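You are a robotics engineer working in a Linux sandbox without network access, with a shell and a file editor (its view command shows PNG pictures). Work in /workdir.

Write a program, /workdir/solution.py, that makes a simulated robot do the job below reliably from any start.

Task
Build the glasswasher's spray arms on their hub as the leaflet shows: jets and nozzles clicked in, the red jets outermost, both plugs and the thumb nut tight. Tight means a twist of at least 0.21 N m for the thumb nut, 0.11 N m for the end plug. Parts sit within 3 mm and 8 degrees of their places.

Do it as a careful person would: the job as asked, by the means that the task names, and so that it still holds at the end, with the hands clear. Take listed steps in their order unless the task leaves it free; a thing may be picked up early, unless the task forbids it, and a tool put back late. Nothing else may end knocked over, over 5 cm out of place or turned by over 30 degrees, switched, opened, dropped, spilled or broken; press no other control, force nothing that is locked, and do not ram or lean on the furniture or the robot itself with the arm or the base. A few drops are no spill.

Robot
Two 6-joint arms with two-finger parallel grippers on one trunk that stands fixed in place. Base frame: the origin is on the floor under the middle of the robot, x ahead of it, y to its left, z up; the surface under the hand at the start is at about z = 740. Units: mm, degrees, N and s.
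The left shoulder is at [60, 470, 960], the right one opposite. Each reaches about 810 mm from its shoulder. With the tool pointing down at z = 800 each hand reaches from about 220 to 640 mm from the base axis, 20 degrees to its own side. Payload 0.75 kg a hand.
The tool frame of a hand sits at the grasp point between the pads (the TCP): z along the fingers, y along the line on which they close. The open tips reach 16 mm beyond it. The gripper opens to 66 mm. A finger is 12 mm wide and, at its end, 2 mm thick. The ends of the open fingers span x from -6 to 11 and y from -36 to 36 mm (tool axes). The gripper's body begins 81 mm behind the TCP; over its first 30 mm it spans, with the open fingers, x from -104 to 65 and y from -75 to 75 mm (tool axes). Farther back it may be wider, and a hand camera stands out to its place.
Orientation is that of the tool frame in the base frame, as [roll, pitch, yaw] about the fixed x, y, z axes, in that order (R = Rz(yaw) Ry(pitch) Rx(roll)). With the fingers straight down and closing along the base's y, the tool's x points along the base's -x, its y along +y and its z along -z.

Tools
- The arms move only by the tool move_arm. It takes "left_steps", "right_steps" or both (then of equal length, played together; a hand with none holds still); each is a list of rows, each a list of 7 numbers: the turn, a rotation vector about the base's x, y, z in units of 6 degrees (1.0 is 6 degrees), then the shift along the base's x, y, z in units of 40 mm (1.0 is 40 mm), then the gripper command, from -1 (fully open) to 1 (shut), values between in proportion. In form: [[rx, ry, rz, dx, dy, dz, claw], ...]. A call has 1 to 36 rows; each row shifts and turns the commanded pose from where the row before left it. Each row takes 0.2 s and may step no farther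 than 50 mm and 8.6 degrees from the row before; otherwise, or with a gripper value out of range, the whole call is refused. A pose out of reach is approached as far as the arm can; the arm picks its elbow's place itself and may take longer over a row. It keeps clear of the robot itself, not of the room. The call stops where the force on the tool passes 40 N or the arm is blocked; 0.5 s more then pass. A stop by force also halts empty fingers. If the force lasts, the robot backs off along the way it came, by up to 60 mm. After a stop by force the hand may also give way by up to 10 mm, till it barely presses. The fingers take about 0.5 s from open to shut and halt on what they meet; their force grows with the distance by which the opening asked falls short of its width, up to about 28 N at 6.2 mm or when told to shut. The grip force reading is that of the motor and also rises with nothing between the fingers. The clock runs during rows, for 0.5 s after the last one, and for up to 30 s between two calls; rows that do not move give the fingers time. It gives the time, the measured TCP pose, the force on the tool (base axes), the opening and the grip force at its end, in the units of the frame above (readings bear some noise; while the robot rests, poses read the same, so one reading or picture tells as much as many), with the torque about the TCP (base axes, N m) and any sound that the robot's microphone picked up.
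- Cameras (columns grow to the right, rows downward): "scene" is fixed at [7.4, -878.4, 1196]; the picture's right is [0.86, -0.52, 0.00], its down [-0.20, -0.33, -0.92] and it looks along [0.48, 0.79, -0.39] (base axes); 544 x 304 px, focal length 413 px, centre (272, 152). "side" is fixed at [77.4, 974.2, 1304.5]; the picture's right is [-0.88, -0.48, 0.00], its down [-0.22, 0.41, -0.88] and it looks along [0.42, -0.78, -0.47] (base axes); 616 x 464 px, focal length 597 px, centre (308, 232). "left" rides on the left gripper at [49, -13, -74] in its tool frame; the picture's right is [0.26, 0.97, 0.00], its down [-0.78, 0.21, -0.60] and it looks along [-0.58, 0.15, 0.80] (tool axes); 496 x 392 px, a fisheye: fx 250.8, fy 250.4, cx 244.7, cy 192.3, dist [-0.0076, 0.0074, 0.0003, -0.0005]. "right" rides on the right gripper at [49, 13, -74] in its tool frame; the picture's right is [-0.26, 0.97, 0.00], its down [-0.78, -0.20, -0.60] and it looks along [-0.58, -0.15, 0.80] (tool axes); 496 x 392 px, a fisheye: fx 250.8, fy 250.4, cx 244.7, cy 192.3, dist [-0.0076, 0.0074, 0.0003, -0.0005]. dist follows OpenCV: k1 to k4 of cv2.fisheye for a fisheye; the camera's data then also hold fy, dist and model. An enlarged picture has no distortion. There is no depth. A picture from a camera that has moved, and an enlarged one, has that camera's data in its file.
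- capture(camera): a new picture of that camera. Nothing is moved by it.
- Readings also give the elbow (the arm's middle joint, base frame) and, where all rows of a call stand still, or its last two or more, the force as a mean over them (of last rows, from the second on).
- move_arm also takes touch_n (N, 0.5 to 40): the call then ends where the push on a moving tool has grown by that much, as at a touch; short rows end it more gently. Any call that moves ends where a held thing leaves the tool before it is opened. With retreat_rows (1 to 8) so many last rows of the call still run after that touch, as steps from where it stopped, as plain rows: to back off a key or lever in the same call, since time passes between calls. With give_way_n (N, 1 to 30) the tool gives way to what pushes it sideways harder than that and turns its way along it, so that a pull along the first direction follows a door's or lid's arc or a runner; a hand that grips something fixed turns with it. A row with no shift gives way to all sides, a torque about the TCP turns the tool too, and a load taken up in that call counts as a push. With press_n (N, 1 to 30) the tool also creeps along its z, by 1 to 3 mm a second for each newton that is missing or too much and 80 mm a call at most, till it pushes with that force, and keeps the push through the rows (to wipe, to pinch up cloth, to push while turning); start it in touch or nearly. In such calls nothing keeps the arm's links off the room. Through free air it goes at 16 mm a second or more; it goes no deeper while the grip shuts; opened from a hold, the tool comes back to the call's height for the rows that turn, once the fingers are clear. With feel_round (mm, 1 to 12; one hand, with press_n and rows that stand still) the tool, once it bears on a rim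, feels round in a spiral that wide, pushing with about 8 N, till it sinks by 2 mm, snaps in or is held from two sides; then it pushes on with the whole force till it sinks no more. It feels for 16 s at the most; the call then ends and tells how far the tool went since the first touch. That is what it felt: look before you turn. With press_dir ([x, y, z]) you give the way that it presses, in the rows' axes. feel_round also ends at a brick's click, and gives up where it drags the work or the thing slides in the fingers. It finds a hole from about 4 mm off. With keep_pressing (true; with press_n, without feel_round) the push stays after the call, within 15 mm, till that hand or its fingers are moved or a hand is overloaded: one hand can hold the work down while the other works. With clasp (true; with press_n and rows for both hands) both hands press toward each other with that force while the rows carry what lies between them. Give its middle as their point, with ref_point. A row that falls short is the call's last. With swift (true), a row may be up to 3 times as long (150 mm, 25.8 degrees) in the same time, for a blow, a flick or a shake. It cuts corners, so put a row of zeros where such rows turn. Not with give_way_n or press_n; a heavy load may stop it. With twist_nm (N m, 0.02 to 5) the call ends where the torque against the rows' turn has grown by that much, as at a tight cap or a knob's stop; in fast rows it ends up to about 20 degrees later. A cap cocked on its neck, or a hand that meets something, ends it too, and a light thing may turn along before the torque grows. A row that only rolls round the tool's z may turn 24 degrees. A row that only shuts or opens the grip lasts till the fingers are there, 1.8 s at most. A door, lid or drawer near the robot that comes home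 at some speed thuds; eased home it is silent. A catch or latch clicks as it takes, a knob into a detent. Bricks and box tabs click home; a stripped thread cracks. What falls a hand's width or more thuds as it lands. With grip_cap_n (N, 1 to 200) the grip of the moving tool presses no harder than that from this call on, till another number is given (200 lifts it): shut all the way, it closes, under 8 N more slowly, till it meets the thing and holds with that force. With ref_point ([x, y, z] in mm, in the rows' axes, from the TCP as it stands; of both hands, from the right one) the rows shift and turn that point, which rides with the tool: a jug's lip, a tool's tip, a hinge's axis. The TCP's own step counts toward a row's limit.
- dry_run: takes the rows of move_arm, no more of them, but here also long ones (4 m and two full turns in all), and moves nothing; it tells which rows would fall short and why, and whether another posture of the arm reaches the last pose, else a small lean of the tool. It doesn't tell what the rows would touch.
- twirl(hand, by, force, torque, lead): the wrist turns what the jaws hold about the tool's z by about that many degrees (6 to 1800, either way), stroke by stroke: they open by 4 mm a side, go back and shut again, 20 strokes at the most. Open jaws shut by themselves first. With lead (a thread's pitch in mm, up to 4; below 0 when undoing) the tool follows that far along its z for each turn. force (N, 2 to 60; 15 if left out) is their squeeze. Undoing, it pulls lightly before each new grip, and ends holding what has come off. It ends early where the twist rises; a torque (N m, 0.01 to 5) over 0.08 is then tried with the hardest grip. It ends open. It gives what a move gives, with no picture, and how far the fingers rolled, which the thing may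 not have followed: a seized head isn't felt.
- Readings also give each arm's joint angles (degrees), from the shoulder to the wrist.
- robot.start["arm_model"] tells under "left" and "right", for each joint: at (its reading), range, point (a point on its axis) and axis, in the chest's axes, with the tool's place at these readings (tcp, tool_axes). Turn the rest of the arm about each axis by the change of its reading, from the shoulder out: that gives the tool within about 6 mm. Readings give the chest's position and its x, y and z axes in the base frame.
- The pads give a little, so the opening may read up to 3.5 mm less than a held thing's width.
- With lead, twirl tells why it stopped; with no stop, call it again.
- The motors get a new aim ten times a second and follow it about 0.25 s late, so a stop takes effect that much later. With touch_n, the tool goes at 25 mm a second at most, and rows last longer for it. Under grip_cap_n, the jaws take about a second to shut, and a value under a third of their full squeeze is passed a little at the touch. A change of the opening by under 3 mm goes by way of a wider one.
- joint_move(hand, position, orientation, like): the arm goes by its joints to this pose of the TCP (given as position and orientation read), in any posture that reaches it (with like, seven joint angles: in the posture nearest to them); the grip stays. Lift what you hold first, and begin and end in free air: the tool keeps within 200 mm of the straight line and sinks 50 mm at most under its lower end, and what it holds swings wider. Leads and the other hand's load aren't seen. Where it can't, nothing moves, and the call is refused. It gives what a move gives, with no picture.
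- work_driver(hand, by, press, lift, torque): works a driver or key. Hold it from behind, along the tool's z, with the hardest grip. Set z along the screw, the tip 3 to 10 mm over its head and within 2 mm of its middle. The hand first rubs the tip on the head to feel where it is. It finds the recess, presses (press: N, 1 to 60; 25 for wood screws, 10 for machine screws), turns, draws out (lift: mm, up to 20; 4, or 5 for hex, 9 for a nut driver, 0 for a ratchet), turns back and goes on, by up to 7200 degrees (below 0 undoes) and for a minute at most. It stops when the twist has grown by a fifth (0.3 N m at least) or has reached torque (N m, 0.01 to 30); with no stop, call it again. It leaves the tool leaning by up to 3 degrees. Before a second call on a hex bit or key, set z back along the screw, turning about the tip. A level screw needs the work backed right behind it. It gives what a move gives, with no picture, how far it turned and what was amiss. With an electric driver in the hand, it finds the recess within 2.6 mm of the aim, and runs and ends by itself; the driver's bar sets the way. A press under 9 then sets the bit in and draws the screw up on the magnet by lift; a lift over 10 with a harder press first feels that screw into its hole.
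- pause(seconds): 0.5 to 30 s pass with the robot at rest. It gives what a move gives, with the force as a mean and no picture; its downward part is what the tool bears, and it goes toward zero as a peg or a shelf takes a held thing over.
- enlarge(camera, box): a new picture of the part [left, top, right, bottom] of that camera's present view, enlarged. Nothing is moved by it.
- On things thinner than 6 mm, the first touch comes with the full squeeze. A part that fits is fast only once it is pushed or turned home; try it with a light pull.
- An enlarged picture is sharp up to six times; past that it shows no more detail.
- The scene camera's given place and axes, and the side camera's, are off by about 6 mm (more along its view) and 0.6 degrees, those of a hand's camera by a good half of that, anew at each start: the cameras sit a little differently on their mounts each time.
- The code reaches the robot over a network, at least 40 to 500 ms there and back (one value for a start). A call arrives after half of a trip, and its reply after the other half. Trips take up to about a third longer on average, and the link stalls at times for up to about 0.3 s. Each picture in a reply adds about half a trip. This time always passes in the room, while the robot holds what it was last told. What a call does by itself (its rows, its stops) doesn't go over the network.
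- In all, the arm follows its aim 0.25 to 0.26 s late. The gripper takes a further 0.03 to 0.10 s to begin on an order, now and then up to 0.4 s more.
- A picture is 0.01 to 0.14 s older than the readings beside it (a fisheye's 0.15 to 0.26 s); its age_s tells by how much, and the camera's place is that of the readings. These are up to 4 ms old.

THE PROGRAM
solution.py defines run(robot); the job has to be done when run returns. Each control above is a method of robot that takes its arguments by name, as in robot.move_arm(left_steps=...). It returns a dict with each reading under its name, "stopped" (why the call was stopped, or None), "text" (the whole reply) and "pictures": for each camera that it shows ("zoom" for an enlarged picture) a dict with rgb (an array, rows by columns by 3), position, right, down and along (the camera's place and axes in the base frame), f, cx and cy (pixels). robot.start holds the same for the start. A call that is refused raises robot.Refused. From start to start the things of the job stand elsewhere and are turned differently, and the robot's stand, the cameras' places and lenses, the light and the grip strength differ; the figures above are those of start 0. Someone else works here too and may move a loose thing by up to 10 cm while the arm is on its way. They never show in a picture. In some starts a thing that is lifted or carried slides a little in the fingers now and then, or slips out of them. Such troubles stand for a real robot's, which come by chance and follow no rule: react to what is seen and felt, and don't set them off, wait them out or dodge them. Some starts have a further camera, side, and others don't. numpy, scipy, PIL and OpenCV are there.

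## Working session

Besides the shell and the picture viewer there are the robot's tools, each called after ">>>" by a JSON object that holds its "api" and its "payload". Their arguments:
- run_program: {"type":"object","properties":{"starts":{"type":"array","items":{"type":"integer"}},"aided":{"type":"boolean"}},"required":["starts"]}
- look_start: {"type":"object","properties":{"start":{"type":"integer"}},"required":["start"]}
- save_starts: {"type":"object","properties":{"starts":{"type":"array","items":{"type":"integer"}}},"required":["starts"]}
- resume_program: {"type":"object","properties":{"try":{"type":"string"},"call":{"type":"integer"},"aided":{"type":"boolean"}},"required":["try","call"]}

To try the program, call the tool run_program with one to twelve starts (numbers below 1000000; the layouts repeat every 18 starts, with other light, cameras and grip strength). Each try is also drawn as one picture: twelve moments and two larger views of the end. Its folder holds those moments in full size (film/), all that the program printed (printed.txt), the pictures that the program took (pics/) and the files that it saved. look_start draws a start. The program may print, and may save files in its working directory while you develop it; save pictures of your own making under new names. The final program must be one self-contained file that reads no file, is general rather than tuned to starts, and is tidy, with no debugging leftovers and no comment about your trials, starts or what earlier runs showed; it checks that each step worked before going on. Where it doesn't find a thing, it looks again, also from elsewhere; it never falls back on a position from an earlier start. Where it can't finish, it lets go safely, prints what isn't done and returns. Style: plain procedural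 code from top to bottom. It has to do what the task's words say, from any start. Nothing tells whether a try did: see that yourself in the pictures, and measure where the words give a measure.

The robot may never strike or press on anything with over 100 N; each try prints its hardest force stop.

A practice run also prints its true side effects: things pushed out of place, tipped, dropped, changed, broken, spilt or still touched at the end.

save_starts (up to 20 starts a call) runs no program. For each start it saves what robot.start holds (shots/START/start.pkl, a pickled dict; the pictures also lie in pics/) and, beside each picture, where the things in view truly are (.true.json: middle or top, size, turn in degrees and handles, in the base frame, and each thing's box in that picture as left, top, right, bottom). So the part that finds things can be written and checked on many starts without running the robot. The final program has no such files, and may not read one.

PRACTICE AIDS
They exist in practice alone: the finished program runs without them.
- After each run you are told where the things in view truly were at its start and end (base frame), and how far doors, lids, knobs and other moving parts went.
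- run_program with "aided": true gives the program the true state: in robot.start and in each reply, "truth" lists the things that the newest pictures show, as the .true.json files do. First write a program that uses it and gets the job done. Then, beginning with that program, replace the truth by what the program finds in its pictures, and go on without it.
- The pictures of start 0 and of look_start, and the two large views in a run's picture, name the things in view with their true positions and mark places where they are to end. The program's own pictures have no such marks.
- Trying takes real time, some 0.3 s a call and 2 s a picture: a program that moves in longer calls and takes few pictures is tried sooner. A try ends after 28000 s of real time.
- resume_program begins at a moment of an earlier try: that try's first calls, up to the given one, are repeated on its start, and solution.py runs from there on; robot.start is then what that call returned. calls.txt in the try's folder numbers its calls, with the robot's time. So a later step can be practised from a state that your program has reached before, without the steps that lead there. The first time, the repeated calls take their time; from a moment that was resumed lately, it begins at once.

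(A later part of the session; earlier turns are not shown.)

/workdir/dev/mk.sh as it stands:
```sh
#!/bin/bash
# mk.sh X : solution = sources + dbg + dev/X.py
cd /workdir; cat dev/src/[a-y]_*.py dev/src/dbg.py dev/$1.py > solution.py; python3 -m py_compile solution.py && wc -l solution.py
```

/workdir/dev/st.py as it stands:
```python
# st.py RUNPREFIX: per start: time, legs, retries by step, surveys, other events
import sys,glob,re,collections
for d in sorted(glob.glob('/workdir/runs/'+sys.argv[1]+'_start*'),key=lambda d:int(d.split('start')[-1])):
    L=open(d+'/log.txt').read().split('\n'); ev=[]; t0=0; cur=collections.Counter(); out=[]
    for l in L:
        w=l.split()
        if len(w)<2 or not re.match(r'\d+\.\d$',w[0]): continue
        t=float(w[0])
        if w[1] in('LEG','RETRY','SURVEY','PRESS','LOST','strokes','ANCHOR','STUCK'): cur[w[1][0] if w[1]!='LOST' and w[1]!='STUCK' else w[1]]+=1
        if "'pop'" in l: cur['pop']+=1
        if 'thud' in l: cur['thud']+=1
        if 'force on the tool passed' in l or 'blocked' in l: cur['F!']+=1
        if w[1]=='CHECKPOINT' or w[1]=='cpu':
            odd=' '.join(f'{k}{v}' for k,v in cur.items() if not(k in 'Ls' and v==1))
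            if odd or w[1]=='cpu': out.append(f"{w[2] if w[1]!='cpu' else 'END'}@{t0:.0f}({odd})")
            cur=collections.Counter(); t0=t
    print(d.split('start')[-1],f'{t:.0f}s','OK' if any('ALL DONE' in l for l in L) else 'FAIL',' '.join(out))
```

```bash
cd /workdir; sed -n 331,610p dev/src/k_do.py
```

```text
    """A place beside the present one from which the camera sees most of the hub past the held part."""
    place, axes = true_pose(hand)
    places = place + 100 * heading(np.arange(0, 360, 20)) + 15 * UP
    costs = pose_costs(hand, places, np.tile(axes, (len(places), 1, 1)), hand.span + 6, obstacles(hand.held))
    for index, there in enumerate(places):
        view = Record(hand=hand, lens=hand.lens, opening=hand.span)
        view.place, view.axes = camera_pose(hand, there, axes)
        held = posed(hand.held, there + axes @ hand.hold[0], axes @ hand.hold[1])
        seen = visible_edges(world.hub, view, [world.hub, held])[0]
        costs[index] -= np.sqrt(np.bincount(np.digitize(seen[:, 2] - TABLE, [11, 55, 131]))).sum() / 4
    log("  vantage", costs)  #DBG
    return places[costs.argmin()]


def find_carrier(hand, step):
    """Measures what the held part goes on; the screen would hide the hub, so it is taken aside for that."""
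    if hand.held.kind != "scrap screen":
        return see_carrier(hand, step, [held_pose(hand)])
    place, axes = true_pose(hand)
    return (travel(hand, vantage(hand), axes) and see_carrier(hand, step, [held_pose(hand)])
            and travel(hand, place + 5 * UP, axes))


def has_slid(hand, hold):
    """Whether the part has moved far in the fingers since it sat in them like this."""
    middles = [place + hand.held.shape.middle * axes[:, 2] for place, axes in (hold, hand.hold)]
    return norm(middles[0] - middles[1]) > 6 or angle_between(hold[1][:, 2], hand.hold[1][:, 2]) > 14


def fit_on(hand, step):
    """Puts the held part on its carrier; if it won't go on, it is set aside for a new try.

    The camera judges distance worst, so further tries aim nearer to it and farther from it.
    """
    part, (clear, entry) = hand.held, heights_of(step)
    put_in = start_thread if part.kind in TWIST else click_in if part.kind in CLICKING else slip_over
    axes, hold = bring_over(hand, seat_of(step), clear + 14), hand.hold
    for nearer in (0, 2, -2, 4, -4) if axes is not None else ():
        if not find_carrier(hand, step):
            set_aside(hand)
            return survey()
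        seat = seat_of(step)
        yaw, sight = bearing(axes[:, 0] @ seat.axes), (camera_pose(hand, *true_pose(hand))[0] - seat.place) @ seat.axes
        aim = Record(yaw=yaw if part.shape.round else 180 * round(yaw / 180), shift=nearer * unit(sight * [1, 1, 0]))
        settled = settle(hand, *over_seat(hand, step, aim, (entry + 4) * UP), 0.7, 7)
        if settled and put_in(hand, step, aim) and is_gripped(hand):
            let_go(hand)
            part.proud = THREAD.get(part.kind, 0.0)
            return note_fit(hand, step, part)
        log("RETRY", step)  #DBG
        if not is_gripped(hand) or not glide(hand, *over_seat(hand, step, aim, (clear + 14) * UP), rest=1):
            break
        see_held(hand)
        if not settled or not is_gripped(hand) or has_slid(hand, hold):
            break
    hand.failures += [] if axes is None else [tool_for(hand, seat_of(step).place, axes)]
    if not is_lost(hand, step):
        set_aside(hand)


def lift(hand, part, step):
    """Raises the gripped part; False if it is lost, or if it proves to be screwed in or stuck and is left there."""
    (place, axes), screwed = true_pose(hand), step is not None and part.kind in TWIST and is_at_seat(part, step)
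    rise, back = 15 if screwed else headroom(part), 0 if is_on_spindle(part) or is_aloft(part) else 12
    target = place + rise * UP - back * axes[:, 2]
    glide(hand, target, axes, 15)
    if is_lost(hand, step):
        return False
    stuck = part.shape.small and true_pose(hand)[0][2] < target[2] - 6 and reading(hand, "force")[2] < -6.5
    screwed = screwed and (stuck or has_entered(hand, step))
    if screwed or stuck:
        log("STUCK PART" if stuck else "SCREWED", part.kind)  #DBG
        glide(hand, place, axes)
        let_go(hand)
    if screwed:
        list_as_fitted(step, part)
    elif stuck:
        hand.failures.append((place, axes))
        note_setback(f"the {part.kind} is stuck fast where it lies", 3)
    return hand.held is not None


def carry_out(leg, step=None):
    """Does one leg: a slide, a move to a waiting place, or, with a step, the fitting of its part."""
    hand, part = leg.hand, leg.part
    log("LEG", step, part.kind, part.place, hand.name, leg.grip, "slide" if leg.slides else "", "to", leg.goal.place, "cost", leg.cost)  #DBG
    if not approach(leg):
        return
    if leg.slides:
        return slide(leg)
    if step is not None and is_at_seat(part, step) and note_fit(hand, step, part) or not grasp(hand, part, leg.grip):
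        return
    take_hold(hand, part, leg.grip)
    if not lift(hand, part, step):
        return
    if step is not None:
        fit_on(hand, step)
    elif not put_down(hand, leg.goal):
        set_aside(hand)


def press_home(step):
    """Presses a jet or nozzle that was not heard to click with the shut fingertips; True once it is down."""
    part = world.fitted[step]
    choice = best_grips(handle_of(part), obstacles(part))
    best = np.unravel_index(choice.costs.argmin(), choice.costs.shape)
    hand, grip = world.hands[best[0]], choice.grips[best]
    place, axes = grip_pose(handle_of(part), grip)
    log("PRESS", step, hand.name, grip, choice.costs[best])  #DBG
    hand.opening = 50
    if not (travel(hand, place - HOVER * axes[:, 2], axes) and note_fit(hand, step, part)):
        return False
    pressed = reach_in(hand, handle_of(part), grip)
    place, axes = grip_pose(handle_of(part), grip)
    for push in (2, 6, 10, 15, 19):
        pressed = pressed and (has_clicked() or glide(hand, place - 4.5 * UP, axes, 4, force=-push * UP, rest=2))
    pressed = pressed and reading(hand, "force")[2] > 7
    hand.failures.append((place, axes))
    relax(hand)
    back_off(hand)
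    set_jaws(hand, 50)
    return note_fit(hand, step, part) and (has_clicked() or pressed and part.proud < 2.5)


# ---------------------------------------------------------------- screwing

def plan_strokes(part, things):
    """The hand, and the grips from first to last, of the best clockwise stroke about the part's axis."""
    best, azimuths = (np.inf, None, None), np.arange(360, -150, -10)
    for hand in world.hands:
        for lean in np.arange(0, 46, 5):
            options = grid([lean], [0], azimuths, [0])
            costs = grip_costs(hand, part, options, things, 5) + (lean / 30) ** 2
            for count in (16, 13, 10, 7, 5):
                worst = np.lib.stride_tricks.sliding_window_view(costs, count).max(1) + 24 / (count - 1)
                best = min(best, (worst.min(), hand, options[worst.argmin():][:count]), key=lambda option: option[0])
    log("  strokes", best[0], best[1] and best[1].name, best[1] and best[2][[0, -1]].ravel())  #DBG
    return best[1:]


def wrist_twist(hand):
    """The clockwise twist that the fingers exert about the upright, from the wrist's last joint."""
    axis = true_pose(hand)[1][:, 2]
    return np.dot(reading(hand, "moment"), read_pose(hand)[1][:, 2]) / axis[2]


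def swing(hand, part, grip, azimuth, speed, **options):
    """Turns the tool about the part's axis from its present azimuth to another one."""
    now = azimuth + wrap(bearing(true_pose(hand)[1][:, 1]) - 90 - azimuth)
    arc = grid(grip[:1], grip[1:2], np.linspace(now, azimuth, int(abs(now - azimuth) / 10) + 2)[1:], [0])
    return follow([(hand, joints_of(hand, *grip_pose(part, arc)))], speed, **options)


def proves_tight(hand, part, grip, needed):
    """Turns on in small steps till the wrist's twist is well over what is needed, or stays over it as the pads slip."""
    twists = []
    for step in range(1, 10):
        if not swing(hand, part, grip, grip[2] - 5 * step, 30) or not is_gripped(hand):
            return False
        twists.append(wrist_twist(hand))
        log("    twist", wrist_twist(hand), np.array(reading(hand, "force")))  #DBG
        if twists[-1] > 1.25 * needed + 0.12:
            return True
    return np.median(twists) > needed + 0.05


def turn_down(hand, part, stroke):
    """Turns a part that stands between the open fingers, stroke by stroke; True once it is tight."""
    first, needed, resisted = stroke[0], TWIST[part.kind], False
    pressed = posed(part, part.place - 1.5 * UP, part.axes)
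    while part.turned < MOST_TURN:
        part.turned += first[2] - stroke[-1, 2]
        set_jaws(hand, 0)
        if not is_gripped(hand):
            break
        tight = resisted and proves_tight(hand, pressed, first, needed)
        resisted = not resisted and not (swing(hand, pressed, first, stroke[-1, 2], 45, twist_nm=needed + 0.08)
                                         and wrist_twist(hand) < needed)
        log("  stroke", resisted, tight, wrist_twist(hand), wrap(bearing(true_pose(hand)[1][:, 1]) - 90 - first[2]), reading(hand, "opening"), true_pose(hand)[0] - part.place, np.array(reading(hand, "force")))  #DBG
        if not is_gripped(hand):
            break
        relax(hand)
        set_jaws(hand, part.shape.width + 12)
        if tight or not swing(hand, part, first, first[2], 45):
            return tight
    return False


def tighten(step):
    """Screws a plug or the nut down; True once it is tight and on its seat."""
    part = world.fitted[step]
    hand, stroke = plan_strokes(posed(part, part.place, np.eye(3)), obstacles(part))
    if hand is None:
        return False
    place, axes = grip_pose(posed(part, part.place, np.eye(3)), stroke[0])
    hand.opening = part.shape.width + 24
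    if not travel(hand, place - HOVER * axes[:, 2], axes) or not note_fit(hand, step, part):
        return False
    upright = posed(part, part.place - 0.3 * part.proud * UP, np.eye(3))
    tight = reach_in(hand, upright, stroke[0], 6) and turn_down(hand, upright, stroke)
    set_jaws(hand, part.shape.width + 12)
    back_off(hand)
    part.proud, part.turned = (0.0, 0.0) if tight else (part.proud / 2, upright.turned)
    hand.failures += [] if tight else [(place, axes)]
    return note_fit(hand, step, part) and tight


# ---------------------------------------------------------------- the job

def prepare_site():
    """Clears a place where the hands reach all of the work, and draws the hub there."""
    for slides_left in range(4, -1, -1):
        site = choose_site() if slides_left else world.hub.place
        for _ in range(30):
            areas = keep_out(site)
            leg = min([NO_WAY] + [plan_way(part, None, areas) for part in in_the_way(areas)], key=lambda option: option.cost)
            if leg.goal is None:
                break
            carry_out(leg)
        if norm(site - world.hub.place) < 8:
            return
        leg = plan_hub_slide(site)
        if leg.goal is not None:
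            carry_out(leg)


def bring(step):
    """Does the next leg that brings a part for the step toward its seat."""
    seat = seat_of(step)
    if not loose_for(step):
        note_setback(f"the {seat.kind} was not found", 3)
        world.loose.append(seat_of(step))
    areas = keep_out(world.hub.place)
    parts = [part for part in loose_for(step) if is_at_seat(part, step)] or loose_for(step)
    leg = min([NO_WAY] + [plan_way(part, seat, areas) for part in parts], key=lambda option: option.cost)
    if leg.goal is None:
        survey()
    else:
        carry_out(leg, step if leg.goal is seat else None)


def make_fast(step):
    """Screws down or presses home a part that sits on its carrier; True once it is fast."""
    if STEPS[step][0] in TWIST:
        return tighten(step)
    return STEPS[step][0] not in CLICKING or has_clicked() or press_home(step)


def work_on(step):
    """One try at a step; True once it is done."""
    for hand in world.hands:
        if hand.held and not is_lost(hand):
            set_aside(hand)
    if step not in world.fitted:
        bring(step)
    return step in world.fitted and make_fast(step)


def build():
    """Works on the first open step till none is left; a part that is heard to pop out opens its step again."""
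    while len(world.done) < len(STEPS):
        step, world.heard = min(set(range(len(STEPS))) - world.done), ""
        note_setback(f"part {step + 1}, a {STEPS[step][0]}, could not be fitted", 24)
        try:
            if work_on(step):
                world.fitted[step].proud = 0.0
                world.done.add(step)
        except world.robot.Refused:
            log("REFUSED", traceback.format_exc()[-600:])  #DBG
            for hand in world.hands:
                anchor(hand)
        if "pop" in world.heard:
            world.done -= {other for other in world.done if STEPS[other][0] in CLICKING}
        for hand in world.hands if step in world.done else ():
            hand.failures = []
        if step in world.done: checkpoint(step)  #DBG
```

```bash
cd /workdir; dev/mk.sh y1
```

```text
2471 solution.py
```

>>> {"api": "run_program", "payload": {"starts": [68,76,77,78,79,80,82,83,84,85,86,87]}}

```text
start 68: the program ran to its end; ended at 1613 s after 973 calls; force stops 0; side effects: none; picture: runs/037_start68/film.png
truly, at the start (base frame, mm): spray arm hub middle [534.0, 27.0, 816.0], turned 4.0 degrees; scrap screen middle [555.0, -420.0, 757.0], turned -90.0 degrees; bearing ring middle [601.0, 450.0, 746.0], turned -108.0 degrees; wash arm middle [515.0, 189.0, 759.0], turned 0.0 degrees; spacer sleeve middle [663.0, 336.0, 761.0], turned 112.0 degrees; rinse arm middle [515.0, 264.0, 756.0], turned -90.0 degrees; thrust washer middle [315.0, 94.0, 744.0], turned -156.0 degrees; thumb nut middle [320.0, -581.0, 750.0], turned -144.0 degrees; wash jet middle [394.0, -13.0, 751.0], turned -83.0 degrees; wash jet middle [633.0, -134.0, 751.0], turned -116.0 degrees; wash jet middle [374.0, -275.0, 756.0], turned 9.0 degrees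; wash jet middle [567.0, -177.0, 751.0], turned 50.0 degrees; drive jet middle [648.0, -222.0, 751.0], turned -136.0 degrees; drive jet middle [273.0, -418.0, 751.0], turned 52.0 degrees; end plug middle [366.0, -223.0, 756.0], turned 122.0 degrees; end plug middle [276.0, -362.0, 756.0], turned -47.0 degrees
truly, at the end (base frame, mm): spray arm hub middle [390.0, -122.0, 816.0], turned 5.0 degrees; scrap screen middle [390.0, -123.0, 766.0], turned -45.0 degrees; bearing ring middle [390.0, -122.0, 801.0], turned -121.0 degrees; wash arm middle [390.0, -122.0, 818.0], turned 5.0 degrees; spacer sleeve middle [390.0, -123.0, 842.0], turned 40.0 degrees; rinse arm middle [390.0, -123.0, 863.0], turned -175.0 degrees; thrust washer middle [390.0, -122.0, 875.0], turned 172.0 degrees; thumb nut middle [390.0, -122.0, 889.0], turned -71.0 degrees; wash jet middle [342.0, -126.0, 831.0], turned -72.0 degrees; wash jet middle [470.0, -116.0, 831.0], turned -81.0 degrees; wash jet middle [438.0, -118.0, 831.0], turned -53.0 degrees; wash jet middle [310.0, -129.0, 831.0], turned 47.0 degrees; drive jet middle [501.0, -113.0, 831.0], turned -126.0 degrees; drive jet middle [278.0, -132.0, 831.0], turned 110.0 degrees; end plug middle [228.0, -136.0, 835.0], turned 175.0 degrees; end plug middle [551.0, -109.0, 835.0], turned -119.0 degrees
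ALL DONE

start 76: the program ran to its end; ended at 1854 s after 1107 calls; force stops 0; side effects: none; picture: runs/037_start76/film.png
truly, at the start (base frame, mm): spray arm hub middle [501.0, 55.0, 816.0], turned -92.0 degrees; scrap screen middle [555.0, -320.0, 757.0], turned -90.0 degrees; bearing ring middle [667.0, 342.0, 754.0], turned -31.0 degrees; wash arm middle [645.0, 62.0, 751.0], turned -89.0 degrees; spacer sleeve middle [400.0, 354.0, 761.0], turned 5.0 degrees; rinse arm middle [478.0, 509.0, 756.0], turned 81.0 degrees; thrust washer middle [345.0, 129.0, 744.0], turned -180.0 degrees; thumb nut middle [406.0, -116.0, 750.0], turned 36.0 degrees; wash jet middle [599.0, -206.0, 755.0], turned 126.0 degrees; wash jet middle [331.0, 7.0, 751.0], turned 123.0 degrees; wash jet middle [335.0, -77.0, 751.0], turned -13.0 degrees; wash jet middle [398.0, 53.0, 751.0], turned 64.0 degrees; drive jet middle [382.0, 6.0, 751.0], turned 116.0 degrees; drive jet middle [271.0, -335.0, 751.0], turned -29.0 degrees; end plug middle [277.0, -405.0, 756.0], turned -52.0 degrees; end plug middle [352.0, -132.0, 752.0], turned -170.0 degrees
truly, at the end (base frame, mm): spray arm hub middle [398.0, 96.0, 816.0], turned -84.0 degrees; scrap screen middle [398.0, 96.0, 766.0], turned -91.0 degrees; bearing ring middle [397.0, 96.0, 801.0], turned -69.0 degrees; wash arm middle [397.0, 96.0, 818.0], turned -85.0 degrees; spacer sleeve middle [397.0, 97.0, 842.0], turned -32.0 degrees; rinse arm middle [397.0, 97.0, 863.0], turned 96.0 degrees; thrust washer middle [476.0, 370.0, 752.0], turned -145.0 degrees; thumb nut middle [406.0, -116.0, 750.0], turned 36.0 degrees; wash jet middle [390.0, 176.0, 831.0], turned -177.0 degrees; wash jet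 middle [402.0, 48.0, 831.0], turned 116.0 degrees; wash jet middle [405.0, 16.0, 831.0], turned -20.0 degrees; wash jet middle [393.0, 144.0, 831.0], turned 69.0 degrees; drive jet middle [408.0, -15.0, 831.0], turned 120.0 degrees; drive jet middle [387.0, 208.0, 831.0], turned 51.0 degrees; end plug middle [413.0, -65.0, 835.0], turned 2.0 degrees; end plug middle [382.0, 257.0, 835.0], turned -121.0 degrees
le "solution.py", line 2468, in main
    build()
    ~~~~~^^
  File "solution.py", line 2376, in build
    note_setback(f"part {step + 1}, a {STEPS[step][0]}, could not be fitted", 24)
    ~~~~~~~~~~~~^^^^^^^^^^^^^^^^^^^^^^^^^^^^^^^^^^^^^^^^^^^^^^^^^^^^^^^^^^^^^^^^^
  File "solution.py", line 146, in note_setback
    raise RuntimeError(trouble)
RuntimeError: part 17, a nozzle, could not be fitted

start 77: the program ran to its end; ended at 1697 s after 882 calls; force stops 0; side effects: none; picture: runs/037_start77/film.png
truly, at the start (base frame, mm): spray arm hub middle [435.0, 169.0, 816.0], turned 91.0 degrees; scrap screen middle [555.0, -220.0, 757.0], turned -90.0 degrees; bearing ring middle [620.0, 569.0, 754.0], turned 165.0 degrees; wash arm middle [651.0, 160.0, 751.0], turned -95.0 degrees; spacer sleeve middle [356.0, 326.0, 753.0], turned -36.0 degrees; rinse arm middle [488.0, 507.0, 756.0], turned -90.0 degrees; thrust washer middle [660.0, 495.0, 752.0], turned 118.0 degrees; thumb nut middle [574.0, 45.0, 750.0], turned 148.0 degrees; wash jet middle [583.0, 108.0, 751.0], turned -20.0 degrees; wash jet middle [516.0, -130.0, 755.0], turned 156.0 degrees; wash jet middle [483.0, -355.0, 751.0], turned 109.0 degrees; wash jet middle [304.0, -331.0, 751.0], turned 82.0 degrees; drive jet middle [312.0, 61.0, 751.0], turned 167.0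 degrees; drive jet middle [314.0, -212.0, 755.0], turned -41.0 degrees; end plug middle [347.0, -2.0, 756.0], turned 113.0 degrees; end plug middle [286.0, -105.0, 756.0], turned 34.0 degrees
truly, at the end (base frame, mm): spray arm hub middle [446.0, 99.0, 816.0], turned 90.0 degrees; scrap screen middle [445.0, 99.0, 766.0], turned -23.0 degrees; bearing ring middle [445.0, 99.0, 801.0], turned 116.0 degrees; wash arm middle [446.0, 99.0, 818.0], turned -92.0 degrees; spacer sleeve middle [446.0, 99.0, 842.0], turned -66.0 degrees; rinse arm middle [446.0, 99.0, 863.0], turned -90.0 degrees; thrust washer middle [445.0, 99.0, 875.0], turned 63.0 degrees; thumb nut middle [446.0, 99.0, 889.0], turned 81.0 degrees; wash jet middle [444.0, 51.0, 831.0], turned -2.0 degrees; wash jet middle [447.0, 147.0, 831.0], turned -171.0 degrees; wash jet middle [443.0, 19.0, 831.0], turned 161.0 degrees; wash jet middle [448.0, 179.0, 831.0], turned 138.0 degrees; drive jet middle [442.0, -13.0, 831.0], turned 159.0 degrees; drive jet middle [450.0, 211.0, 831.0], turned 0.0 degrees; end plug middle [440.0, -63.0, 835.0], turned 111.0 degrees; end plug middle [451.0, 261.0, 835.0], turned 92.0 degrees
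ALL DONE

start 78: the program ran to its end; ended at 1725 s after 975 calls; force stops 0; side effects: none; picture: runs/037_start78/film.png
truly, at the start (base frame, mm): spray arm hub middle [565.0, 150.0, 816.0], turned -23.0 degrees; scrap screen middle [605.0, -270.0, 757.0], turned -90.0 degrees; bearing ring middle [544.0, 511.0, 754.0], turned 7.0 degrees; wash arm middle [540.0, 365.0, 759.0], turned 0.0 degrees; spacer sleeve middle [583.0, 602.0, 753.0], turned -107.0 degrees; rinse arm middle [540.0, 440.0, 756.0], turned -90.0 degrees; thrust washer middle [432.0, 496.0, 752.0], turned -47.0 degrees; thumb nut middle [670.0, -79.0, 750.0], turned 98.0 degrees; wash jet middle [515.0, 6.0, 751.0], turned -133.0 degrees; wash jet middle [365.0, -241.0, 753.0], turned 75.0 degrees; wash jet middle [412.0, -60.0, 751.0], turned 59.0 degrees; wash jet middle [451.0, -72.0, 751.0], turned 75.0 degrees; drive jet middle [338.0, -285.0, 751.0], turned -31.0 degrees; drive jet middle [341.0, 14.0, 751.0], turned 146.0 degrees; end plug middle [383.0, -410.0, 756.0], turned 83.0 degrees; end plug middle [741.0, -212.0, 756.0], turned -145.0 degrees
truly, at the end (base frame, mm): spray arm hub middle [431.0, 190.0, 816.0], turned -18.0 degrees; scrap screen middle [431.0, 191.0, 766.0], turned 2.0 degrees; bearing ring middle [431.0, 191.0, 801.0], turned -28.0 degrees; wash arm middle [431.0, 191.0, 818.0], turned -18.0 degrees; spacer sleeve middle [431.0, 191.0, 842.0], turned -152.0 degrees; rinse arm middle [431.0, 191.0, 863.0], turned 162.0 degrees; thrust washer middle [430.0, 191.0, 875.0], turned -81.0 degrees; thumb nut middle [431.0, 190.0, 889.0], turned 121.0 degrees; wash jet middle [385.0, 206.0, 831.0], turned -126.0 degrees; wash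 jet middle [355.0, 216.0, 831.0], turned -176.0 degrees; wash jet middle [507.0, 166.0, 831.0], turned 67.0 degrees; wash jet middle [476.0, 176.0, 831.0], turned 110.0 degrees; drive jet middle [324.0, 225.0, 831.0], turned 40.0 degrees; drive jet middle [537.0, 156.0, 831.0], turned -176.0 degrees; end plug middle [585.0, 141.0, 835.0], turned -175.0 degrees; end plug middle [277.0, 241.0, 835.0], turned -151.0 degrees
ALL DONE

start 79: the program ran to its end; ended at 1338 s after 844 calls; force stops 0; side effects: none; picture: runs/037_start79/film.png
truly, at the start (base frame, mm): spray arm hub middle [564.0, 45.0, 816.0], turned -73.0 degrees; scrap screen middle [543.0, -309.0, 757.0], turned -8.0 degrees; bearing ring middle [561.0, 218.0, 746.0], turned -145.0 degrees; wash arm middle [473.0, 346.0, 759.0], turned -4.0 degrees; spacer sleeve middle [336.0, 170.0, 753.0], turned 46.0 degrees; rinse arm middle [477.0, 421.0, 756.0], turned -94.0 degrees; thrust washer middle [462.0, 202.0, 744.0], turned 135.0 degrees; thumb nut middle [316.0, -123.0, 750.0], turned -158.0 degrees; wash jet middle [673.0, -185.0, 751.0], turned -128.0 degrees; wash jet middle [591.0, -185.0, 755.0], turned 13.0 degrees; wash jet middle [469.0, -177.0, 756.0], turned 78.0 degrees; wash jet middle [346.0, 107.0, 751.0], turned -133.0 degrees; drive jet middle [420.0, -419.0, 751.0], turned 108.0 degrees; drive jet middle [540.0, -136.0, 751.0], turned 130.0 degrees; end plug middle [407.0, -131.0, 756.0], turned -91.0 degrees; end plug middle [355.0, -49.0, 756.0], turned -159.0 degrees
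truly, at the end (base frame, mm): spray arm hub middle [393.0, 89.0, 816.0], turned -72.0 degrees; scrap screen middle [393.0, 89.0, 766.0], turned -8.0 degrees; bearing ring middle [393.0, 89.0, 801.0], turned -176.0 degrees; wash arm middle [393.0, 89.0, 818.0], turned -74.0 degrees; spacer sleeve middle [393.0, 89.0, 842.0], turned 47.0 degrees; rinse arm middle [393.0, 89.0, 863.0], turned -72.0 degrees; thrust washer middle [393.0, 89.0, 875.0], turned 122.0 degrees; thumb nut middle [393.0, 89.0, 889.0], turned -149.0 degrees; wash jet middle [371.0, 166.0, 831.0], turned -89.0 degrees; wash jet middle [380.0, 135.0, 831.0], turned -13.0 degrees; wash jet middle [416.0, 12.0, 831.0], turned 73.0 degrees; wash jet middle [407.0, 43.0, 831.0], turned -68.0 degrees; drive jet middle [362.0, 197.0, 831.0], turned -173.0 degrees; drive jet middle [425.0, -18.0, 831.0], turned 148.0 degrees; end plug middle [348.0, 245.0, 835.0], turned -141.0 degrees; end plug middle [439.0, -66.0, 835.0], turned -160.0 degrees
ALL DONE

start 80: the program ran to its end; ended at 2905 s after 1318 calls; force stops 0; side effects: none; picture: runs/037_start80/film.png
truly, at the start (base frame, mm): spray arm hub middle [496.0, 166.0, 816.0], turned -96.0 degrees; scrap screen middle [555.0, -270.0, 757.0], turned -90.0 degrees; bearing ring middle [543.0, 598.0, 746.0], turned 150.0 degrees; wash arm middle [653.0, 121.0, 751.0], turned -95.0 degrees; spacer sleeve middle [456.0, 374.0, 761.0], turned -171.0 degrees; rinse arm middle [490.0, 440.0, 756.0], turned -90.0 degrees; thrust washer middle [439.0, 501.0, 752.0], turned -152.0 degrees; thumb nut middle [380.0, 105.0, 750.0], turned 103.0 degrees; wash jet middle [398.0, -302.0, 758.0], turned -28.0 degrees; wash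 jet middle [528.0, -138.0, 755.0], turned -131.0 degrees; wash jet middle [653.0, -344.0, 751.0], turned -163.0 degrees; wash jet middle [290.0, -144.0, 751.0], turned -109.0 degrees; drive jet middle [375.0, -382.0, 751.0], turned -141.0 degrees; drive jet middle [484.0, -163.0, 755.0], turned 117.0 degrees; end plug middle [702.0, -163.0, 756.0], turned 22.0 degrees; end plug middle [273.0, -188.0, 756.0], turned 67.0 degrees
truly, at the end (base frame, mm): spray arm hub middle [371.0, 155.0, 816.0], turned -94.0 degrees; scrap screen middle [370.0, 156.0, 766.0], turned -87.0 degrees; bearing ring middle [370.0, 155.0, 801.0], turned 91.0 degrees; wash arm middle [371.0, 156.0, 818.0], turned -91.0 degrees; spacer sleeve middle [371.0, 155.0, 842.0], turned 148.0 degrees; rinse arm middle [442.0, 233.0, 813.0], turned -92.0 degrees; thrust washer middle [439.0, 501.0, 752.0], turned -152.0 degrees; thumb nut middle [527.0, 370.0, 758.0], turned 139.0 degrees; wash jet middle [372.0, 236.0, 829.0], turned 145.0 degrees; wash jet middle [370.0, 76.0, 835.0], turned -102.0 degrees; wash jet middle [370.0, 108.0, 833.0], turned -107.0 degrees; wash jet middle [371.0, 204.0, 830.0], turned -91.0 degrees; drive jet middle [372.0, 268.0, 828.0], turned -127.0 degrees; drive jet middle [369.0, 44.0, 836.0], turned 168.0 degrees; end plug middle [373.0, 318.0, 830.0], turned 152.0 degrees; end plug middle [369.0, -6.0, 841.0], turned 111.0 degrees
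lution.py", line 207, in play
    reply = call("move_arm", **rows, **options)
  File "solution.py", line 138, in call
    debug_call(name, arguments, reply)  #DBG
    ~~~~~~~~~~^^^^^^^^^^^^^^^^^^^^^^^^
  File "solution.py", line 2441, in debug_call
    if reply.get('time',0)>2900: raise TimeoutError('time cap')
                                 ^^^^^^^^^^^^^^^^^^^^^^^^^^^^^^
TimeoutError: time cap

start 82: the program ran to its end; ended at 1552 s after 999 calls; force stops 0; side effects: none; picture: runs/037_start82/film.png
truly, at the start (base frame, mm): spray arm hub middle [572.0, 144.0, 816.0], turned -49.0 degrees; scrap screen middle [555.0, -220.0, 757.0], turned -90.0 degrees; bearing ring middle [503.0, 323.0, 746.0], turned 29.0 degrees; wash arm middle [512.0, 435.0, 759.0], turned -2.0 degrees; spacer sleeve middle [338.0, 277.0, 753.0], turned 98.0 degrees; rinse arm middle [514.0, 510.0, 756.0], turned -92.0 degrees; thrust washer middle [335.0, 204.0, 744.0], turned -64.0 degrees; thumb nut middle [361.0, 72.0, 750.0], turned -135.0 degrees; wash jet middle [303.0, 66.0, 751.0], turned -23.0 degrees; wash jet middle [667.0, -84.0, 751.0], turned 15.0 degrees; wash jet middle [514.0, -99.0, 755.0], turned 48.0 degrees; wash jet middle [434.0, -26.0, 751.0], turned -105.0 degrees; drive jet middle [404.0, -396.0, 751.0], turned 7.0 degrees; drive jet middle [372.0, -305.0, 751.0], turned -39.0 degrees; end plug middle [579.0, -331.0, 756.0], turned -101.0 degrees; end plug middle [332.0, -29.0, 756.0], turned -17.0 degrees
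truly, at the end (base frame, mm): spray arm hub middle [412.0, 255.0, 816.0], turned -55.0 degrees; scrap screen middle [412.0, 255.0, 766.0], turned -74.0 degrees; bearing ring middle [412.0, 255.0, 801.0], turned 20.0 degrees; wash arm middle [412.0, 255.0, 818.0], turned -55.0 degrees; spacer sleeve middle [412.0, 255.0, 842.0], turned 111.0 degrees; rinse arm middle [412.0, 255.0, 863.0], turned -54.0 degrees; thrust washer middle [411.0, 255.0, 875.0], turned -35.0 degrees; thumb nut middle [412.0, 255.0, 889.0], turned 136.0 degrees; wash jet middle [440.0, 216.0, 831.0], turned -5.0 degrees; wash jet middle [366.0, 321.0, 831.0], turned 112.0 degrees; wash jet middle [458.0, 190.0, 831.0], turned 91.0 degrees; wash jet middle [384.0, 295.0, 831.0], turned -68.0 degrees; drive jet middle [477.0, 164.0, 831.0], turned 78.0 degrees; drive jet middle [347.0, 347.0, 831.0], turned -25.0 degrees; end plug middle [318.0, 387.0, 835.0], turned -6.0 degrees; end plug middle [506.0, 123.0, 835.0], turned 17.0 degrees
ALL DONE

start 83: the program ran to its end; ended at 1393 s after 852 calls; force stops 0; side effects: none; picture: runs/037_start83/film.png
truly, at the start (base frame, mm): spray arm hub middle [568.0, 61.0, 816.0], turned -123.0 degrees; scrap screen middle [555.0, -270.0, 757.0], turned -90.0 degrees; bearing ring middle [633.0, 236.0, 746.0], turned 73.0 degrees; wash arm middle [355.0, 97.0, 751.0], turned 88.0 degrees; spacer sleeve middle [461.0, 273.0, 753.0], turned 118.0 degrees; rinse arm middle [486.0, 466.0, 756.0], turned 91.0 degrees; thrust washer middle [566.0, 219.0, 744.0], turned 86.0 degrees; thumb nut middle [597.0, -144.0, 754.0], turned 49.0 degrees; wash jet middle [281.0, -268.0, 751.0], turned -134.0 degrees; wash jet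 middle [483.0, -354.0, 751.0], turned -151.0 degrees; wash jet middle [436.0, -127.0, 756.0], turned -81.0 degrees; wash jet middle [718.0, -162.0, 751.0], turned -65.0 degrees; drive jet middle [411.0, -442.0, 751.0], turned -88.0 degrees; drive jet middle [307.0, -374.0, 751.0], turned -15.0 degrees; end plug middle [311.0, -226.0, 760.0], turned 159.0 degrees; end plug middle [292.0, -30.0, 756.0], turned -116.0 degrees
truly, at the end (base frame, mm): spray arm hub middle [405.0, 112.0, 816.0], turned -117.0 degrees; scrap screen middle [404.0, 112.0, 766.0], turned -12.0 degrees; bearing ring middle [404.0, 112.0, 801.0], turned 49.0 degrees; wash arm middle [404.0, 112.0, 818.0], turned 62.0 degrees; spacer sleeve middle [404.0, 112.0, 842.0], turned 98.0 degrees; rinse arm middle [405.0, 112.0, 863.0], turned 65.0 degrees; thrust washer middle [404.0, 112.0, 875.0], turned 81.0 degrees; thumb nut middle [405.0, 112.0, 889.0], turned 66.0 degrees; wash jet middle [367.0, 41.0, 831.0], turned 155.0 degrees; wash jet middle [427.0, 154.0, 831.0], turned 176.0 degrees; wash jet middle [382.0, 70.0, 831.0], turned -92.0 degrees; wash jet middle [442.0, 183.0, 831.0], turned 38.0 degrees; drive jet middle [352.0, 13.0, 831.0], turned -27.0 degrees; drive jet middle [457.0, 211.0, 831.0], turned -146.0 degrees; end plug middle [480.0, 255.0, 835.0], turned -152.0 degrees; end plug middle [329.0, -31.0, 835.0], turned -103.0 degrees
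ALL DONE

start 84: the program ran to its end; ended at 2041 s after 982 calls; force stops 0; side effects: none; picture: runs/037_start84/film.png
truly, at the start (base frame, mm): spray arm hub middle [495.0, 150.0, 816.0], turned -90.0 degrees; scrap screen middle [555.0, -220.0, 757.0], turned -90.0 degrees; bearing ring middle [671.0, 549.0, 754.0], turned -163.0 degrees; wash arm middle [498.0, 399.0, 759.0], turned -6.0 degrees; spacer sleeve middle [456.0, 292.0, 753.0], turned 136.0 degrees; rinse arm middle [505.0, 473.0, 756.0], turned -96.0 degrees; thrust washer middle [502.0, 682.0, 744.0], turned -59.0 degrees; thumb nut middle [660.0, -119.0, 750.0], turned -28.0 degrees; wash jet middle [313.0, -176.0, 755.0], turned -15.0 degrees; wash jet middle [540.0, -14.0, 751.0], turned 132.0 degrees; wash jet middle [287.0, 50.0, 751.0], turned 149.0 degrees; wash jet middle [393.0, 45.0, 751.0], turned 126.0 degrees; drive jet middle [348.0, 74.0, 751.0], turned -34.0 degrees; drive jet middle [333.0, 22.0, 751.0], turned -48.0 degrees; end plug middle [578.0, -344.0, 752.0], turned -8.0 degrees; end plug middle [440.0, -361.0, 756.0], turned -136.0 degrees
truly, at the end (base frame, mm): spray arm hub middle [377.0, 159.0, 816.0], turned -95.0 degrees; scrap screen middle [378.0, 160.0, 766.0], turned -103.0 degrees; bearing ring middle [377.0, 159.0, 801.0], turned 79.0 degrees; wash arm middle [377.0, 159.0, 818.0], turned -98.0 degrees; spacer sleeve middle [377.0, 160.0, 842.0], turned 121.0 degrees; rinse arm middle [377.0, 160.0, 863.0], turned -93.0 degrees; thrust washer middle [377.0, 160.0, 875.0], turned -91.0 degrees; thumb nut middle [377.0, 159.0, 889.0], turned -3.0 degrees; wash jet middle [388.0, 239.0, 831.0], turned -28.0 degrees;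 wash jet middle [384.0, 207.0, 831.0], turned 170.0 degrees; wash jet middle [367.0, 80.0, 831.0], turned 96.0 degrees; wash jet middle [371.0, 112.0, 831.0], turned 52.0 degrees; drive jet middle [363.0, 48.0, 831.0], turned -43.0 degrees; drive jet middle [392.0, 270.0, 831.0], turned -57.0 degrees; end plug middle [399.0, 320.0, 835.0], turned -56.0 degrees; end plug middle [356.0, -1.0, 835.0], turned -78.0 degrees
ALL DONE

start 85: the program ran to its end; ended at 1945 s after 1090 calls; force stops 0; side effects: none; picture: runs/037_start85/film.png
truly, at the start (base frame, mm): spray arm hub middle [556.0, 146.0, 816.0], turned -126.0 degrees; scrap screen middle [605.0, -270.0, 757.0], turned -90.0 degrees; bearing ring middle [505.0, 631.0, 746.0], turned -14.0 degrees; wash arm middle [515.0, 358.0, 759.0], turned 0.0 degrees; spacer sleeve middle [483.0, 482.0, 761.0], turned 168.0 degrees; rinse arm middle [515.0, 433.0, 756.0], turned -90.0 degrees; thrust washer middle [580.0, 530.0, 752.0], turned -105.0 degrees; thumb nut middle [632.0, -28.0, 750.0], turned -12.0 degrees; wash jet middle [321.0, -307.0, 751.0], turned -45.0 degrees; wash jet middle [658.0, -128.0, 755.0], turned 101.0 degrees; wash jet middle [412.0, 93.0, 751.0], turned 13.0 degrees; wash jet middle [400.0, -80.0, 751.0], turned -24.0 degrees; drive jet middle [458.0, -447.0, 751.0], turned 63.0 degrees; drive jet middle [371.0, 91.0, 751.0], turned -139.0 degrees; end plug middle [326.0, -255.0, 756.0], turned -136.0 degrees; end plug middle [345.0, -409.0, 756.0], turned -91.0 degrees
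truly, at the end (base frame, mm): spray arm hub middle [453.0, 165.0, 816.0], turned -124.0 degrees; scrap screen middle [453.0, 165.0, 766.0], turned -9.0 degrees; bearing ring middle [452.0, 165.0, 801.0], turned -72.0 degrees; wash arm middle [453.0, 165.0, 818.0], turned -125.0 degrees; spacer sleeve middle [453.0, 165.0, 842.0], turned 147.0 degrees; rinse arm middle [453.0, 165.0, 863.0], turned -125.0 degrees; thrust washer middle [453.0, 166.0, 875.0], turned 135.0 degrees; thumb nut middle [453.0, 165.0, 889.0], turned 19.0 degrees; wash jet middle [480.0, 204.0, 831.0], turned -91.0 degrees; wash jet middle [407.0, 100.0, 831.0], turned 138.0 degrees; wash jet middle [499.0, 231.0, 831.0], turned -180.0 degrees; wash jet middle [425.0, 126.0, 831.0], turned -29.0 degrees; drive jet middle [517.0, 257.0, 831.0], turned 98.0 degrees; drive jet middle [388.0, 74.0, 831.0], turned -131.0 degrees; end plug middle [359.0, 33.0, 835.0], turned -57.0 degrees; end plug middle [546.0, 298.0, 835.0], turned -35.0 degrees
ALL DONE

start 86: the program ran to its end; ended at 1423 s after 865 calls; force stops 0; side effects: none; picture: runs/037_start86/film.png
truly, at the start (base frame, mm): spray arm hub middle [534.0, 27.0, 816.0], turned 4.0 degrees; scrap screen middle [555.0, -420.0, 757.0], turned -90.0 degrees; bearing ring middle [601.0, 450.0, 746.0], turned -108.0 degrees; wash arm middle [515.0, 189.0, 759.0], turned 0.0 degrees; spacer sleeve middle [663.0, 336.0, 761.0], turned 112.0 degrees; rinse arm middle [515.0, 264.0, 756.0], turned -90.0 degrees; thrust washer middle [315.0, 94.0, 744.0], turned -156.0 degrees; thumb nut middle [320.0, -581.0, 750.0], turned -144.0 degrees; wash jet middle [394.0, -13.0, 751.0], turned -83.0 degrees; wash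 jet middle [633.0, -134.0, 751.0], turned -116.0 degrees; wash jet middle [374.0, -275.0, 756.0], turned 9.0 degrees; wash jet middle [567.0, -177.0, 751.0], turned 50.0 degrees; drive jet middle [648.0, -222.0, 751.0], turned -136.0 degrees; drive jet middle [273.0, -418.0, 751.0], turned 52.0 degrees; end plug middle [366.0, -223.0, 756.0], turned 122.0 degrees; end plug middle [276.0, -362.0, 756.0], turned -47.0 degrees
truly, at the end (base frame, mm): spray arm hub middle [391.0, -128.0, 816.0], turned 3.0 degrees; scrap screen middle [391.0, -128.0, 766.0], turned -46.0 degrees; bearing ring middle [391.0, -128.0, 801.0], turned -131.0 degrees; wash arm middle [391.0, -128.0, 818.0], turned 2.0 degrees; spacer sleeve middle [391.0, -128.0, 842.0], turned 35.0 degrees; rinse arm middle [391.0, -128.0, 863.0], turned -178.0 degrees; thrust washer middle [391.0, -128.0, 875.0], turned -180.0 degrees; thumb nut middle [391.0, -128.0, 889.0], turned -69.0 degrees; wash jet middle [439.0, -127.0, 831.0], turned -111.0 degrees; wash jet middle [471.0, -126.0, 831.0], turned -96.0 degrees; wash jet middle [343.0, -130.0, 831.0], turned -21.0 degrees; wash jet middle [311.0, -131.0, 831.0], turned 14.0 degrees; drive jet middle [503.0, -125.0, 831.0], turned -122.0 degrees; drive jet middle [279.0, -132.0, 831.0], turned 114.0 degrees; end plug middle [229.0, -133.0, 835.0], turned 164.0 degrees; end plug middle [553.0, -123.0, 835.0], turned -141.0 degrees
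ALL DONE

start 87: the program ran to its end; ended at 1616 s after 930 calls; force stops 0; side effects: none; picture: runs/037_start87/film.png
truly, at the start (base frame, mm): spray arm hub middle [448.0, -51.0, 816.0], turned -162.0 degrees; scrap screen middle [547.0, -433.0, 757.0], turned 8.0 degrees; bearing ring middle [488.0, 86.0, 746.0], turned 178.0 degrees; wash arm middle [494.0, 265.0, 759.0], turned 6.0 degrees; spacer sleeve middle [407.0, 92.0, 753.0], turned 102.0 degrees; rinse arm middle [486.0, 340.0, 756.0], turned -84.0 degrees; thrust washer middle [344.0, 413.0, 752.0], turned 87.0 degrees; thumb nut middle [649.0, -74.0, 750.0], turned -16.0 degrees; wash jet middle [445.0, -276.0, 756.0], turned 158.0 degrees; wash jet middle [592.0, -219.0, 751.0], turned -107.0 degrees; wash jet middle [287.0, -372.0, 751.0], turned -1.0 degrees; wash jet middle [596.0, -142.0, 751.0], turned 15.0 degrees; drive jet middle [458.0, -227.0, 751.0], turned 65.0 degrees; drive jet middle [572.0, -548.0, 751.0], turned -121.0 degrees; end plug middle [386.0, -188.0, 756.0], turned 129.0 degrees; end plug middle [663.0, -353.0, 756.0], turned -34.0 degrees
truly, at the end (base frame, mm): spray arm hub middle [395.0, 87.0, 816.0], turned -161.0 degrees; scrap screen middle [395.0, 86.0, 766.0], turned 117.0 degrees; bearing ring middle [395.0, 87.0, 801.0], turned 169.0 degrees; wash arm middle [395.0, 87.0, 818.0], turned 19.0 degrees; spacer sleeve middle [395.0, 87.0, 842.0], turned 102.0 degrees; rinse arm middle [395.0, 87.0, 863.0], turned -162.0 degrees; thrust washer middle [395.0, 87.0, 875.0], turned 61.0 degrees; thumb nut middle [395.0, 87.0, 889.0], turned 16.0 degrees; wash jet middle [470.0, 114.0, 831.0], turned 122.0 degrees; wash jet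 middle [349.0, 71.0, 831.0], turned -70.0 degrees; wash jet middle [440.0, 103.0, 831.0], turned 112.0 degrees; wash jet middle [319.0, 61.0, 831.0], turned 41.0 degrees; drive jet middle [500.0, 124.0, 831.0], turned 113.0 degrees; drive jet middle [289.0, 50.0, 831.0], turned -41.0 degrees; end plug middle [242.0, 33.0, 835.0], turned 179.0 degrees; end plug middle [547.0, 141.0, 835.0], turned 75.0 degrees
ALL DONE
```

```bash
cd /workdir; cp -r dev/src dev/src_037; ls runs | tail -14; python3 dev/st.py 037; tail -60 runs/037_start76/log.txt | cut -c1-220
```

```text
sv12
sv13
sv14
sv15
sv16
sv17
sv2
sv3
sv4
sv5
sv6
sv7
sv8
sv9
68 1613s OK survey@0(S1) site@59(L6 S1) 2@357(L2 R1) 5@846(R1) 10@996(L2) 17@1245(L2 R3) END@1607()
76 1854s FAIL survey@0(S1) site@53(L7) 2@274(L3) 3@338(L2) 4@520(L2) 6@743(L2) 10@873(L2) 14@1001(L2) 15@1056(L2) END@1130(L24 S1)
77 1697s OK survey@0(S1) site@65(L3) 2@249(L4) 6@797(L2) 8@891(L2) 10@993(L2) 15@1215(L2) 17@1336(L2) END@1690()
78 1725s OK survey@0(S1) 0@102(L4) 3@276(L2) 4@526(L2) 6@760(L2 R1) 10@914(L4) 14@1112(L2 R1) 15@1181(L2) 16@1263(L2 P1) 18@1399(L2) END@1719()
79 1338s OK survey@0(S1) site@55(L6) 6@645(L2) 9@754(L2) 15@927(L2 R1) END@1333()
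80 2905s FAIL survey@0(S1) site@68(L2) 2@235(L4) 4@561(L2) 6@824(L2) 10@1012(L3) END@1124(L19 LOST1 S19)
82 1552s OK survey@0(S1) site@53(L5) 0@173(L6) 4@515(L2) 5@703(L2) 6@754(L2) 8@835(L2) 9@888(L2) 10@945(L2) 14@1084(L2 R1) 15@1153(L2) END@1548()
83 1393s OK survey@0(S1) site@55(L4) 4@468(L2) 6@678(L2) 7@736(L2) 10@830(L2) END@1387()
84 2041s OK survey@0(S1) site@66(L6) 3@359(L2) 4@562(L2) 11@992(R1) 16@1222(L13) END@2034()
85 1945s OK survey@0(S1) site@59(L7 S1 F!1) 0@276(L4) 4@642(L7) 6@979(L2) 7@1047(P1) 8@1108(L2) 10@1227(L2) 15@1431(L3) 16@1530(L2) 17@1610(L2) END@1940()
86 1423s OK survey@0(S1) site@58(L7) 2@307(L2 R1) 13@960(R1) 15@1032(R1) END@1417()
87 1616s OK survey@0(S1) site@60(L3) 4@431(L2) 6@701(L2) 8@792(L2) 10@884(L2) 16@1100(L2) END@1610()
1755.4       glide [-0.9 -0.3  0.4] F [0.  0.1 0.9] 
1756.8   grip 19.8 32.7
1758.1       glide [-0.  -0.2 -0.3] F [-0.5  0.4 -1.1] 
1759.3   held v 280 [-0.5  1.  -0.1] [ 0.5 -0.  -0. ] sup 0.9 toll 0.0
1760.7       glide [0.  1.  1.4] F [0.5 0.4 1.4] 
1761.9       glide [-1.8 -1.8  0.8] F [-0.1  0.   1.8] 
1765.8       glide [1. 0. 2.] F [ 1.8 -0.8 -1.7] 
1765.8   inspect nozzle v 281 [ 488.6 -441.8  745.1] d [ 2.1 -0.3 -0.7] tilt 90.21 sup 0.74 0.92
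1765.8 LEG None nozzle [ 488.6 -441.8  745.1] right [  0.    1.5   0.  -90. ]  to [ 490.  -439.4  747. ] cost 12.14
1778.6   inspect nozzle v 282 [ 487.2 -441.4  743.1] d [-1.4  0.4 -2. ] tilt 90.37 sup 0.74 0.93
1782.5       glide [ 0.5 -0.   2. ] F [ 1.5 -0.3  0.8] 
1783.7       glide [-0.1  0.4  0.9] F [ 0.  -0.2  0.9] 
1785.0   grip 20.1 32.9
1786.4       glide [-0.4  0.1  0. ] F [-0.8 -0.8 -3.5] 
1787.6   held v 283 [-0.1  0.9 -1.9] [-2.6  7.2  1.7] sup 0.58 toll 0.0
1789.4       glide [ 0.8 -1.1  3.2] F [ 4.1 -0.3 -2.8] 
1790.6       glide [ 0.3 -0.6  0.6] F [ 0.6 -0.4  1.6] 
1794.5       glide [1.1 0.4 0.7] F [ 3.8  0.3 -1.8] 
1794.5   inspect nozzle v 284 [ 488.4 -439.7  743.4] d [ 0.3  0.4 -1.8] tilt 90.03 sup 0.73 0.83
1794.5 LEG None nozzle [ 488.4 -439.7  743.4] right [  0.    1.5   0.  -90. ]  to [ 490.  -439.4  747. ] cost 12.88
1807.5   inspect nozzle v 285 [ 487.9 -439.5  743.2] d [-0.5  0.2 -0.2] tilt 90.26 sup 0.75 0.93
1811.5       glide [-0.3 -0.2  1.2] F [ 0.4 -0.4  1.9] 
1812.7       glide [ 0.2 -1.5  0.6] F [0.7 0.1 2.3] 
1813.5       glide [-1.9 -0.2 -0.7] F [-2.4  0.5  1.3] 
1814.8   grip 19.8 33.0
1816.2       glide [0.5 0.6 1.9] F [-0.2  0.3 -2.1] 
1817.4   held v 286 [-0.2  0.8 -0.3] [ 0.3 -0.   0.5] sup 0.9 toll 0.0
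1818.8       glide [-1.9  0.5  0.4] F [-4.1  0.1  1. ] 
1819.8       glide [0.7 0.5 0.2] F [ 3.5  1.2 -1.2] 
1820.8       glide [0.3 0.2 1.8] F [0.9 0.3 1.8] 
1824.7       glide [0.4 0.2 0.6] F [ 0.2 -0.1 -1.6] 
1824.7   inspect nozzle v 287 [ 490.1 -439.5  743.5] d [ 0.4  0.4 -3.1] tilt 90.14 sup 0.75 0.9
1824.7 LEG None nozzle [ 490.1 -439.5  743.5] right [  0.    1.5   0.  -90. ]  to [ 490.  -439.4  747. ] cost 12.88
1837.1   inspect nozzle v 288 [ 490.1 -439.3  743.3] d [-0.   0.2 -0.2] tilt 90.04 sup 0.75 0.91
1840.9       glide [ 1.2 -1.1  2.1] F [0.6 0.3 1.3] 
1841.6       glide [ 0.3 -1.2  0.8] F [1.8 0.1 1.7] 
1842.8       glide [-0.8  0.8 -1.1] F [-0.2 -1.2  1.6] 
1844.2   grip 19.8 33.0
1845.6       glide [-2.5  0.5 -1. ] F [-0.3 -0.8 -1.6] 
1846.5   held v 289 [ 0.4  0.9 -0.6] [-0.3  0.   0. ] sup 0.9 toll 0.0
1847.9       glide [-1.8 -0.9 -0.8] F [-0.4  0.5  1.9] 
1848.7       glide [ 0.3 -0.8 -0.5] F [ 4.5 -0.4 -2.7] 
1849.7       glide [ 0.5 -0.4  0.7] F [0.4 0.8 0.6] 
1853.6       glide [ 0.2 -0.1  2. ] F [-0.9 -0.3 -2.7] 
1853.6   inspect nozzle v 290 [ 489.1 -440.3  743.4] d [-0.1 -0.1 -2.1] tilt 90.11 sup 0.76 0.92
1853.6 Traceback (most recent call last):
  File "solution.py", line 2409, in guarded
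    try: fn(robot)
         ~~^^^^^^^
  File "solution.py", line 2468, in main
    build()
    ~~~~~^^
  File "solution.py", line 2376, in build
    note_setback(f"part {step + 1}, a {STEPS[step][0]}, could not be fitted", 24)
    ~~~~~~~~~~~~^^^^^^^^^^^^^^^^^^^^^^^^^^^^^^^^^^^^^^^^^^^^^^^^^^^^^^^^^^^^^^^^^
  File "solution.py", line 146, in note_setback
    raise RuntimeError(trouble)
RuntimeError: part 17, a nozzle, could not be fitted

1853.6 cpu 425.59 MB 269 wall 2333.58
```

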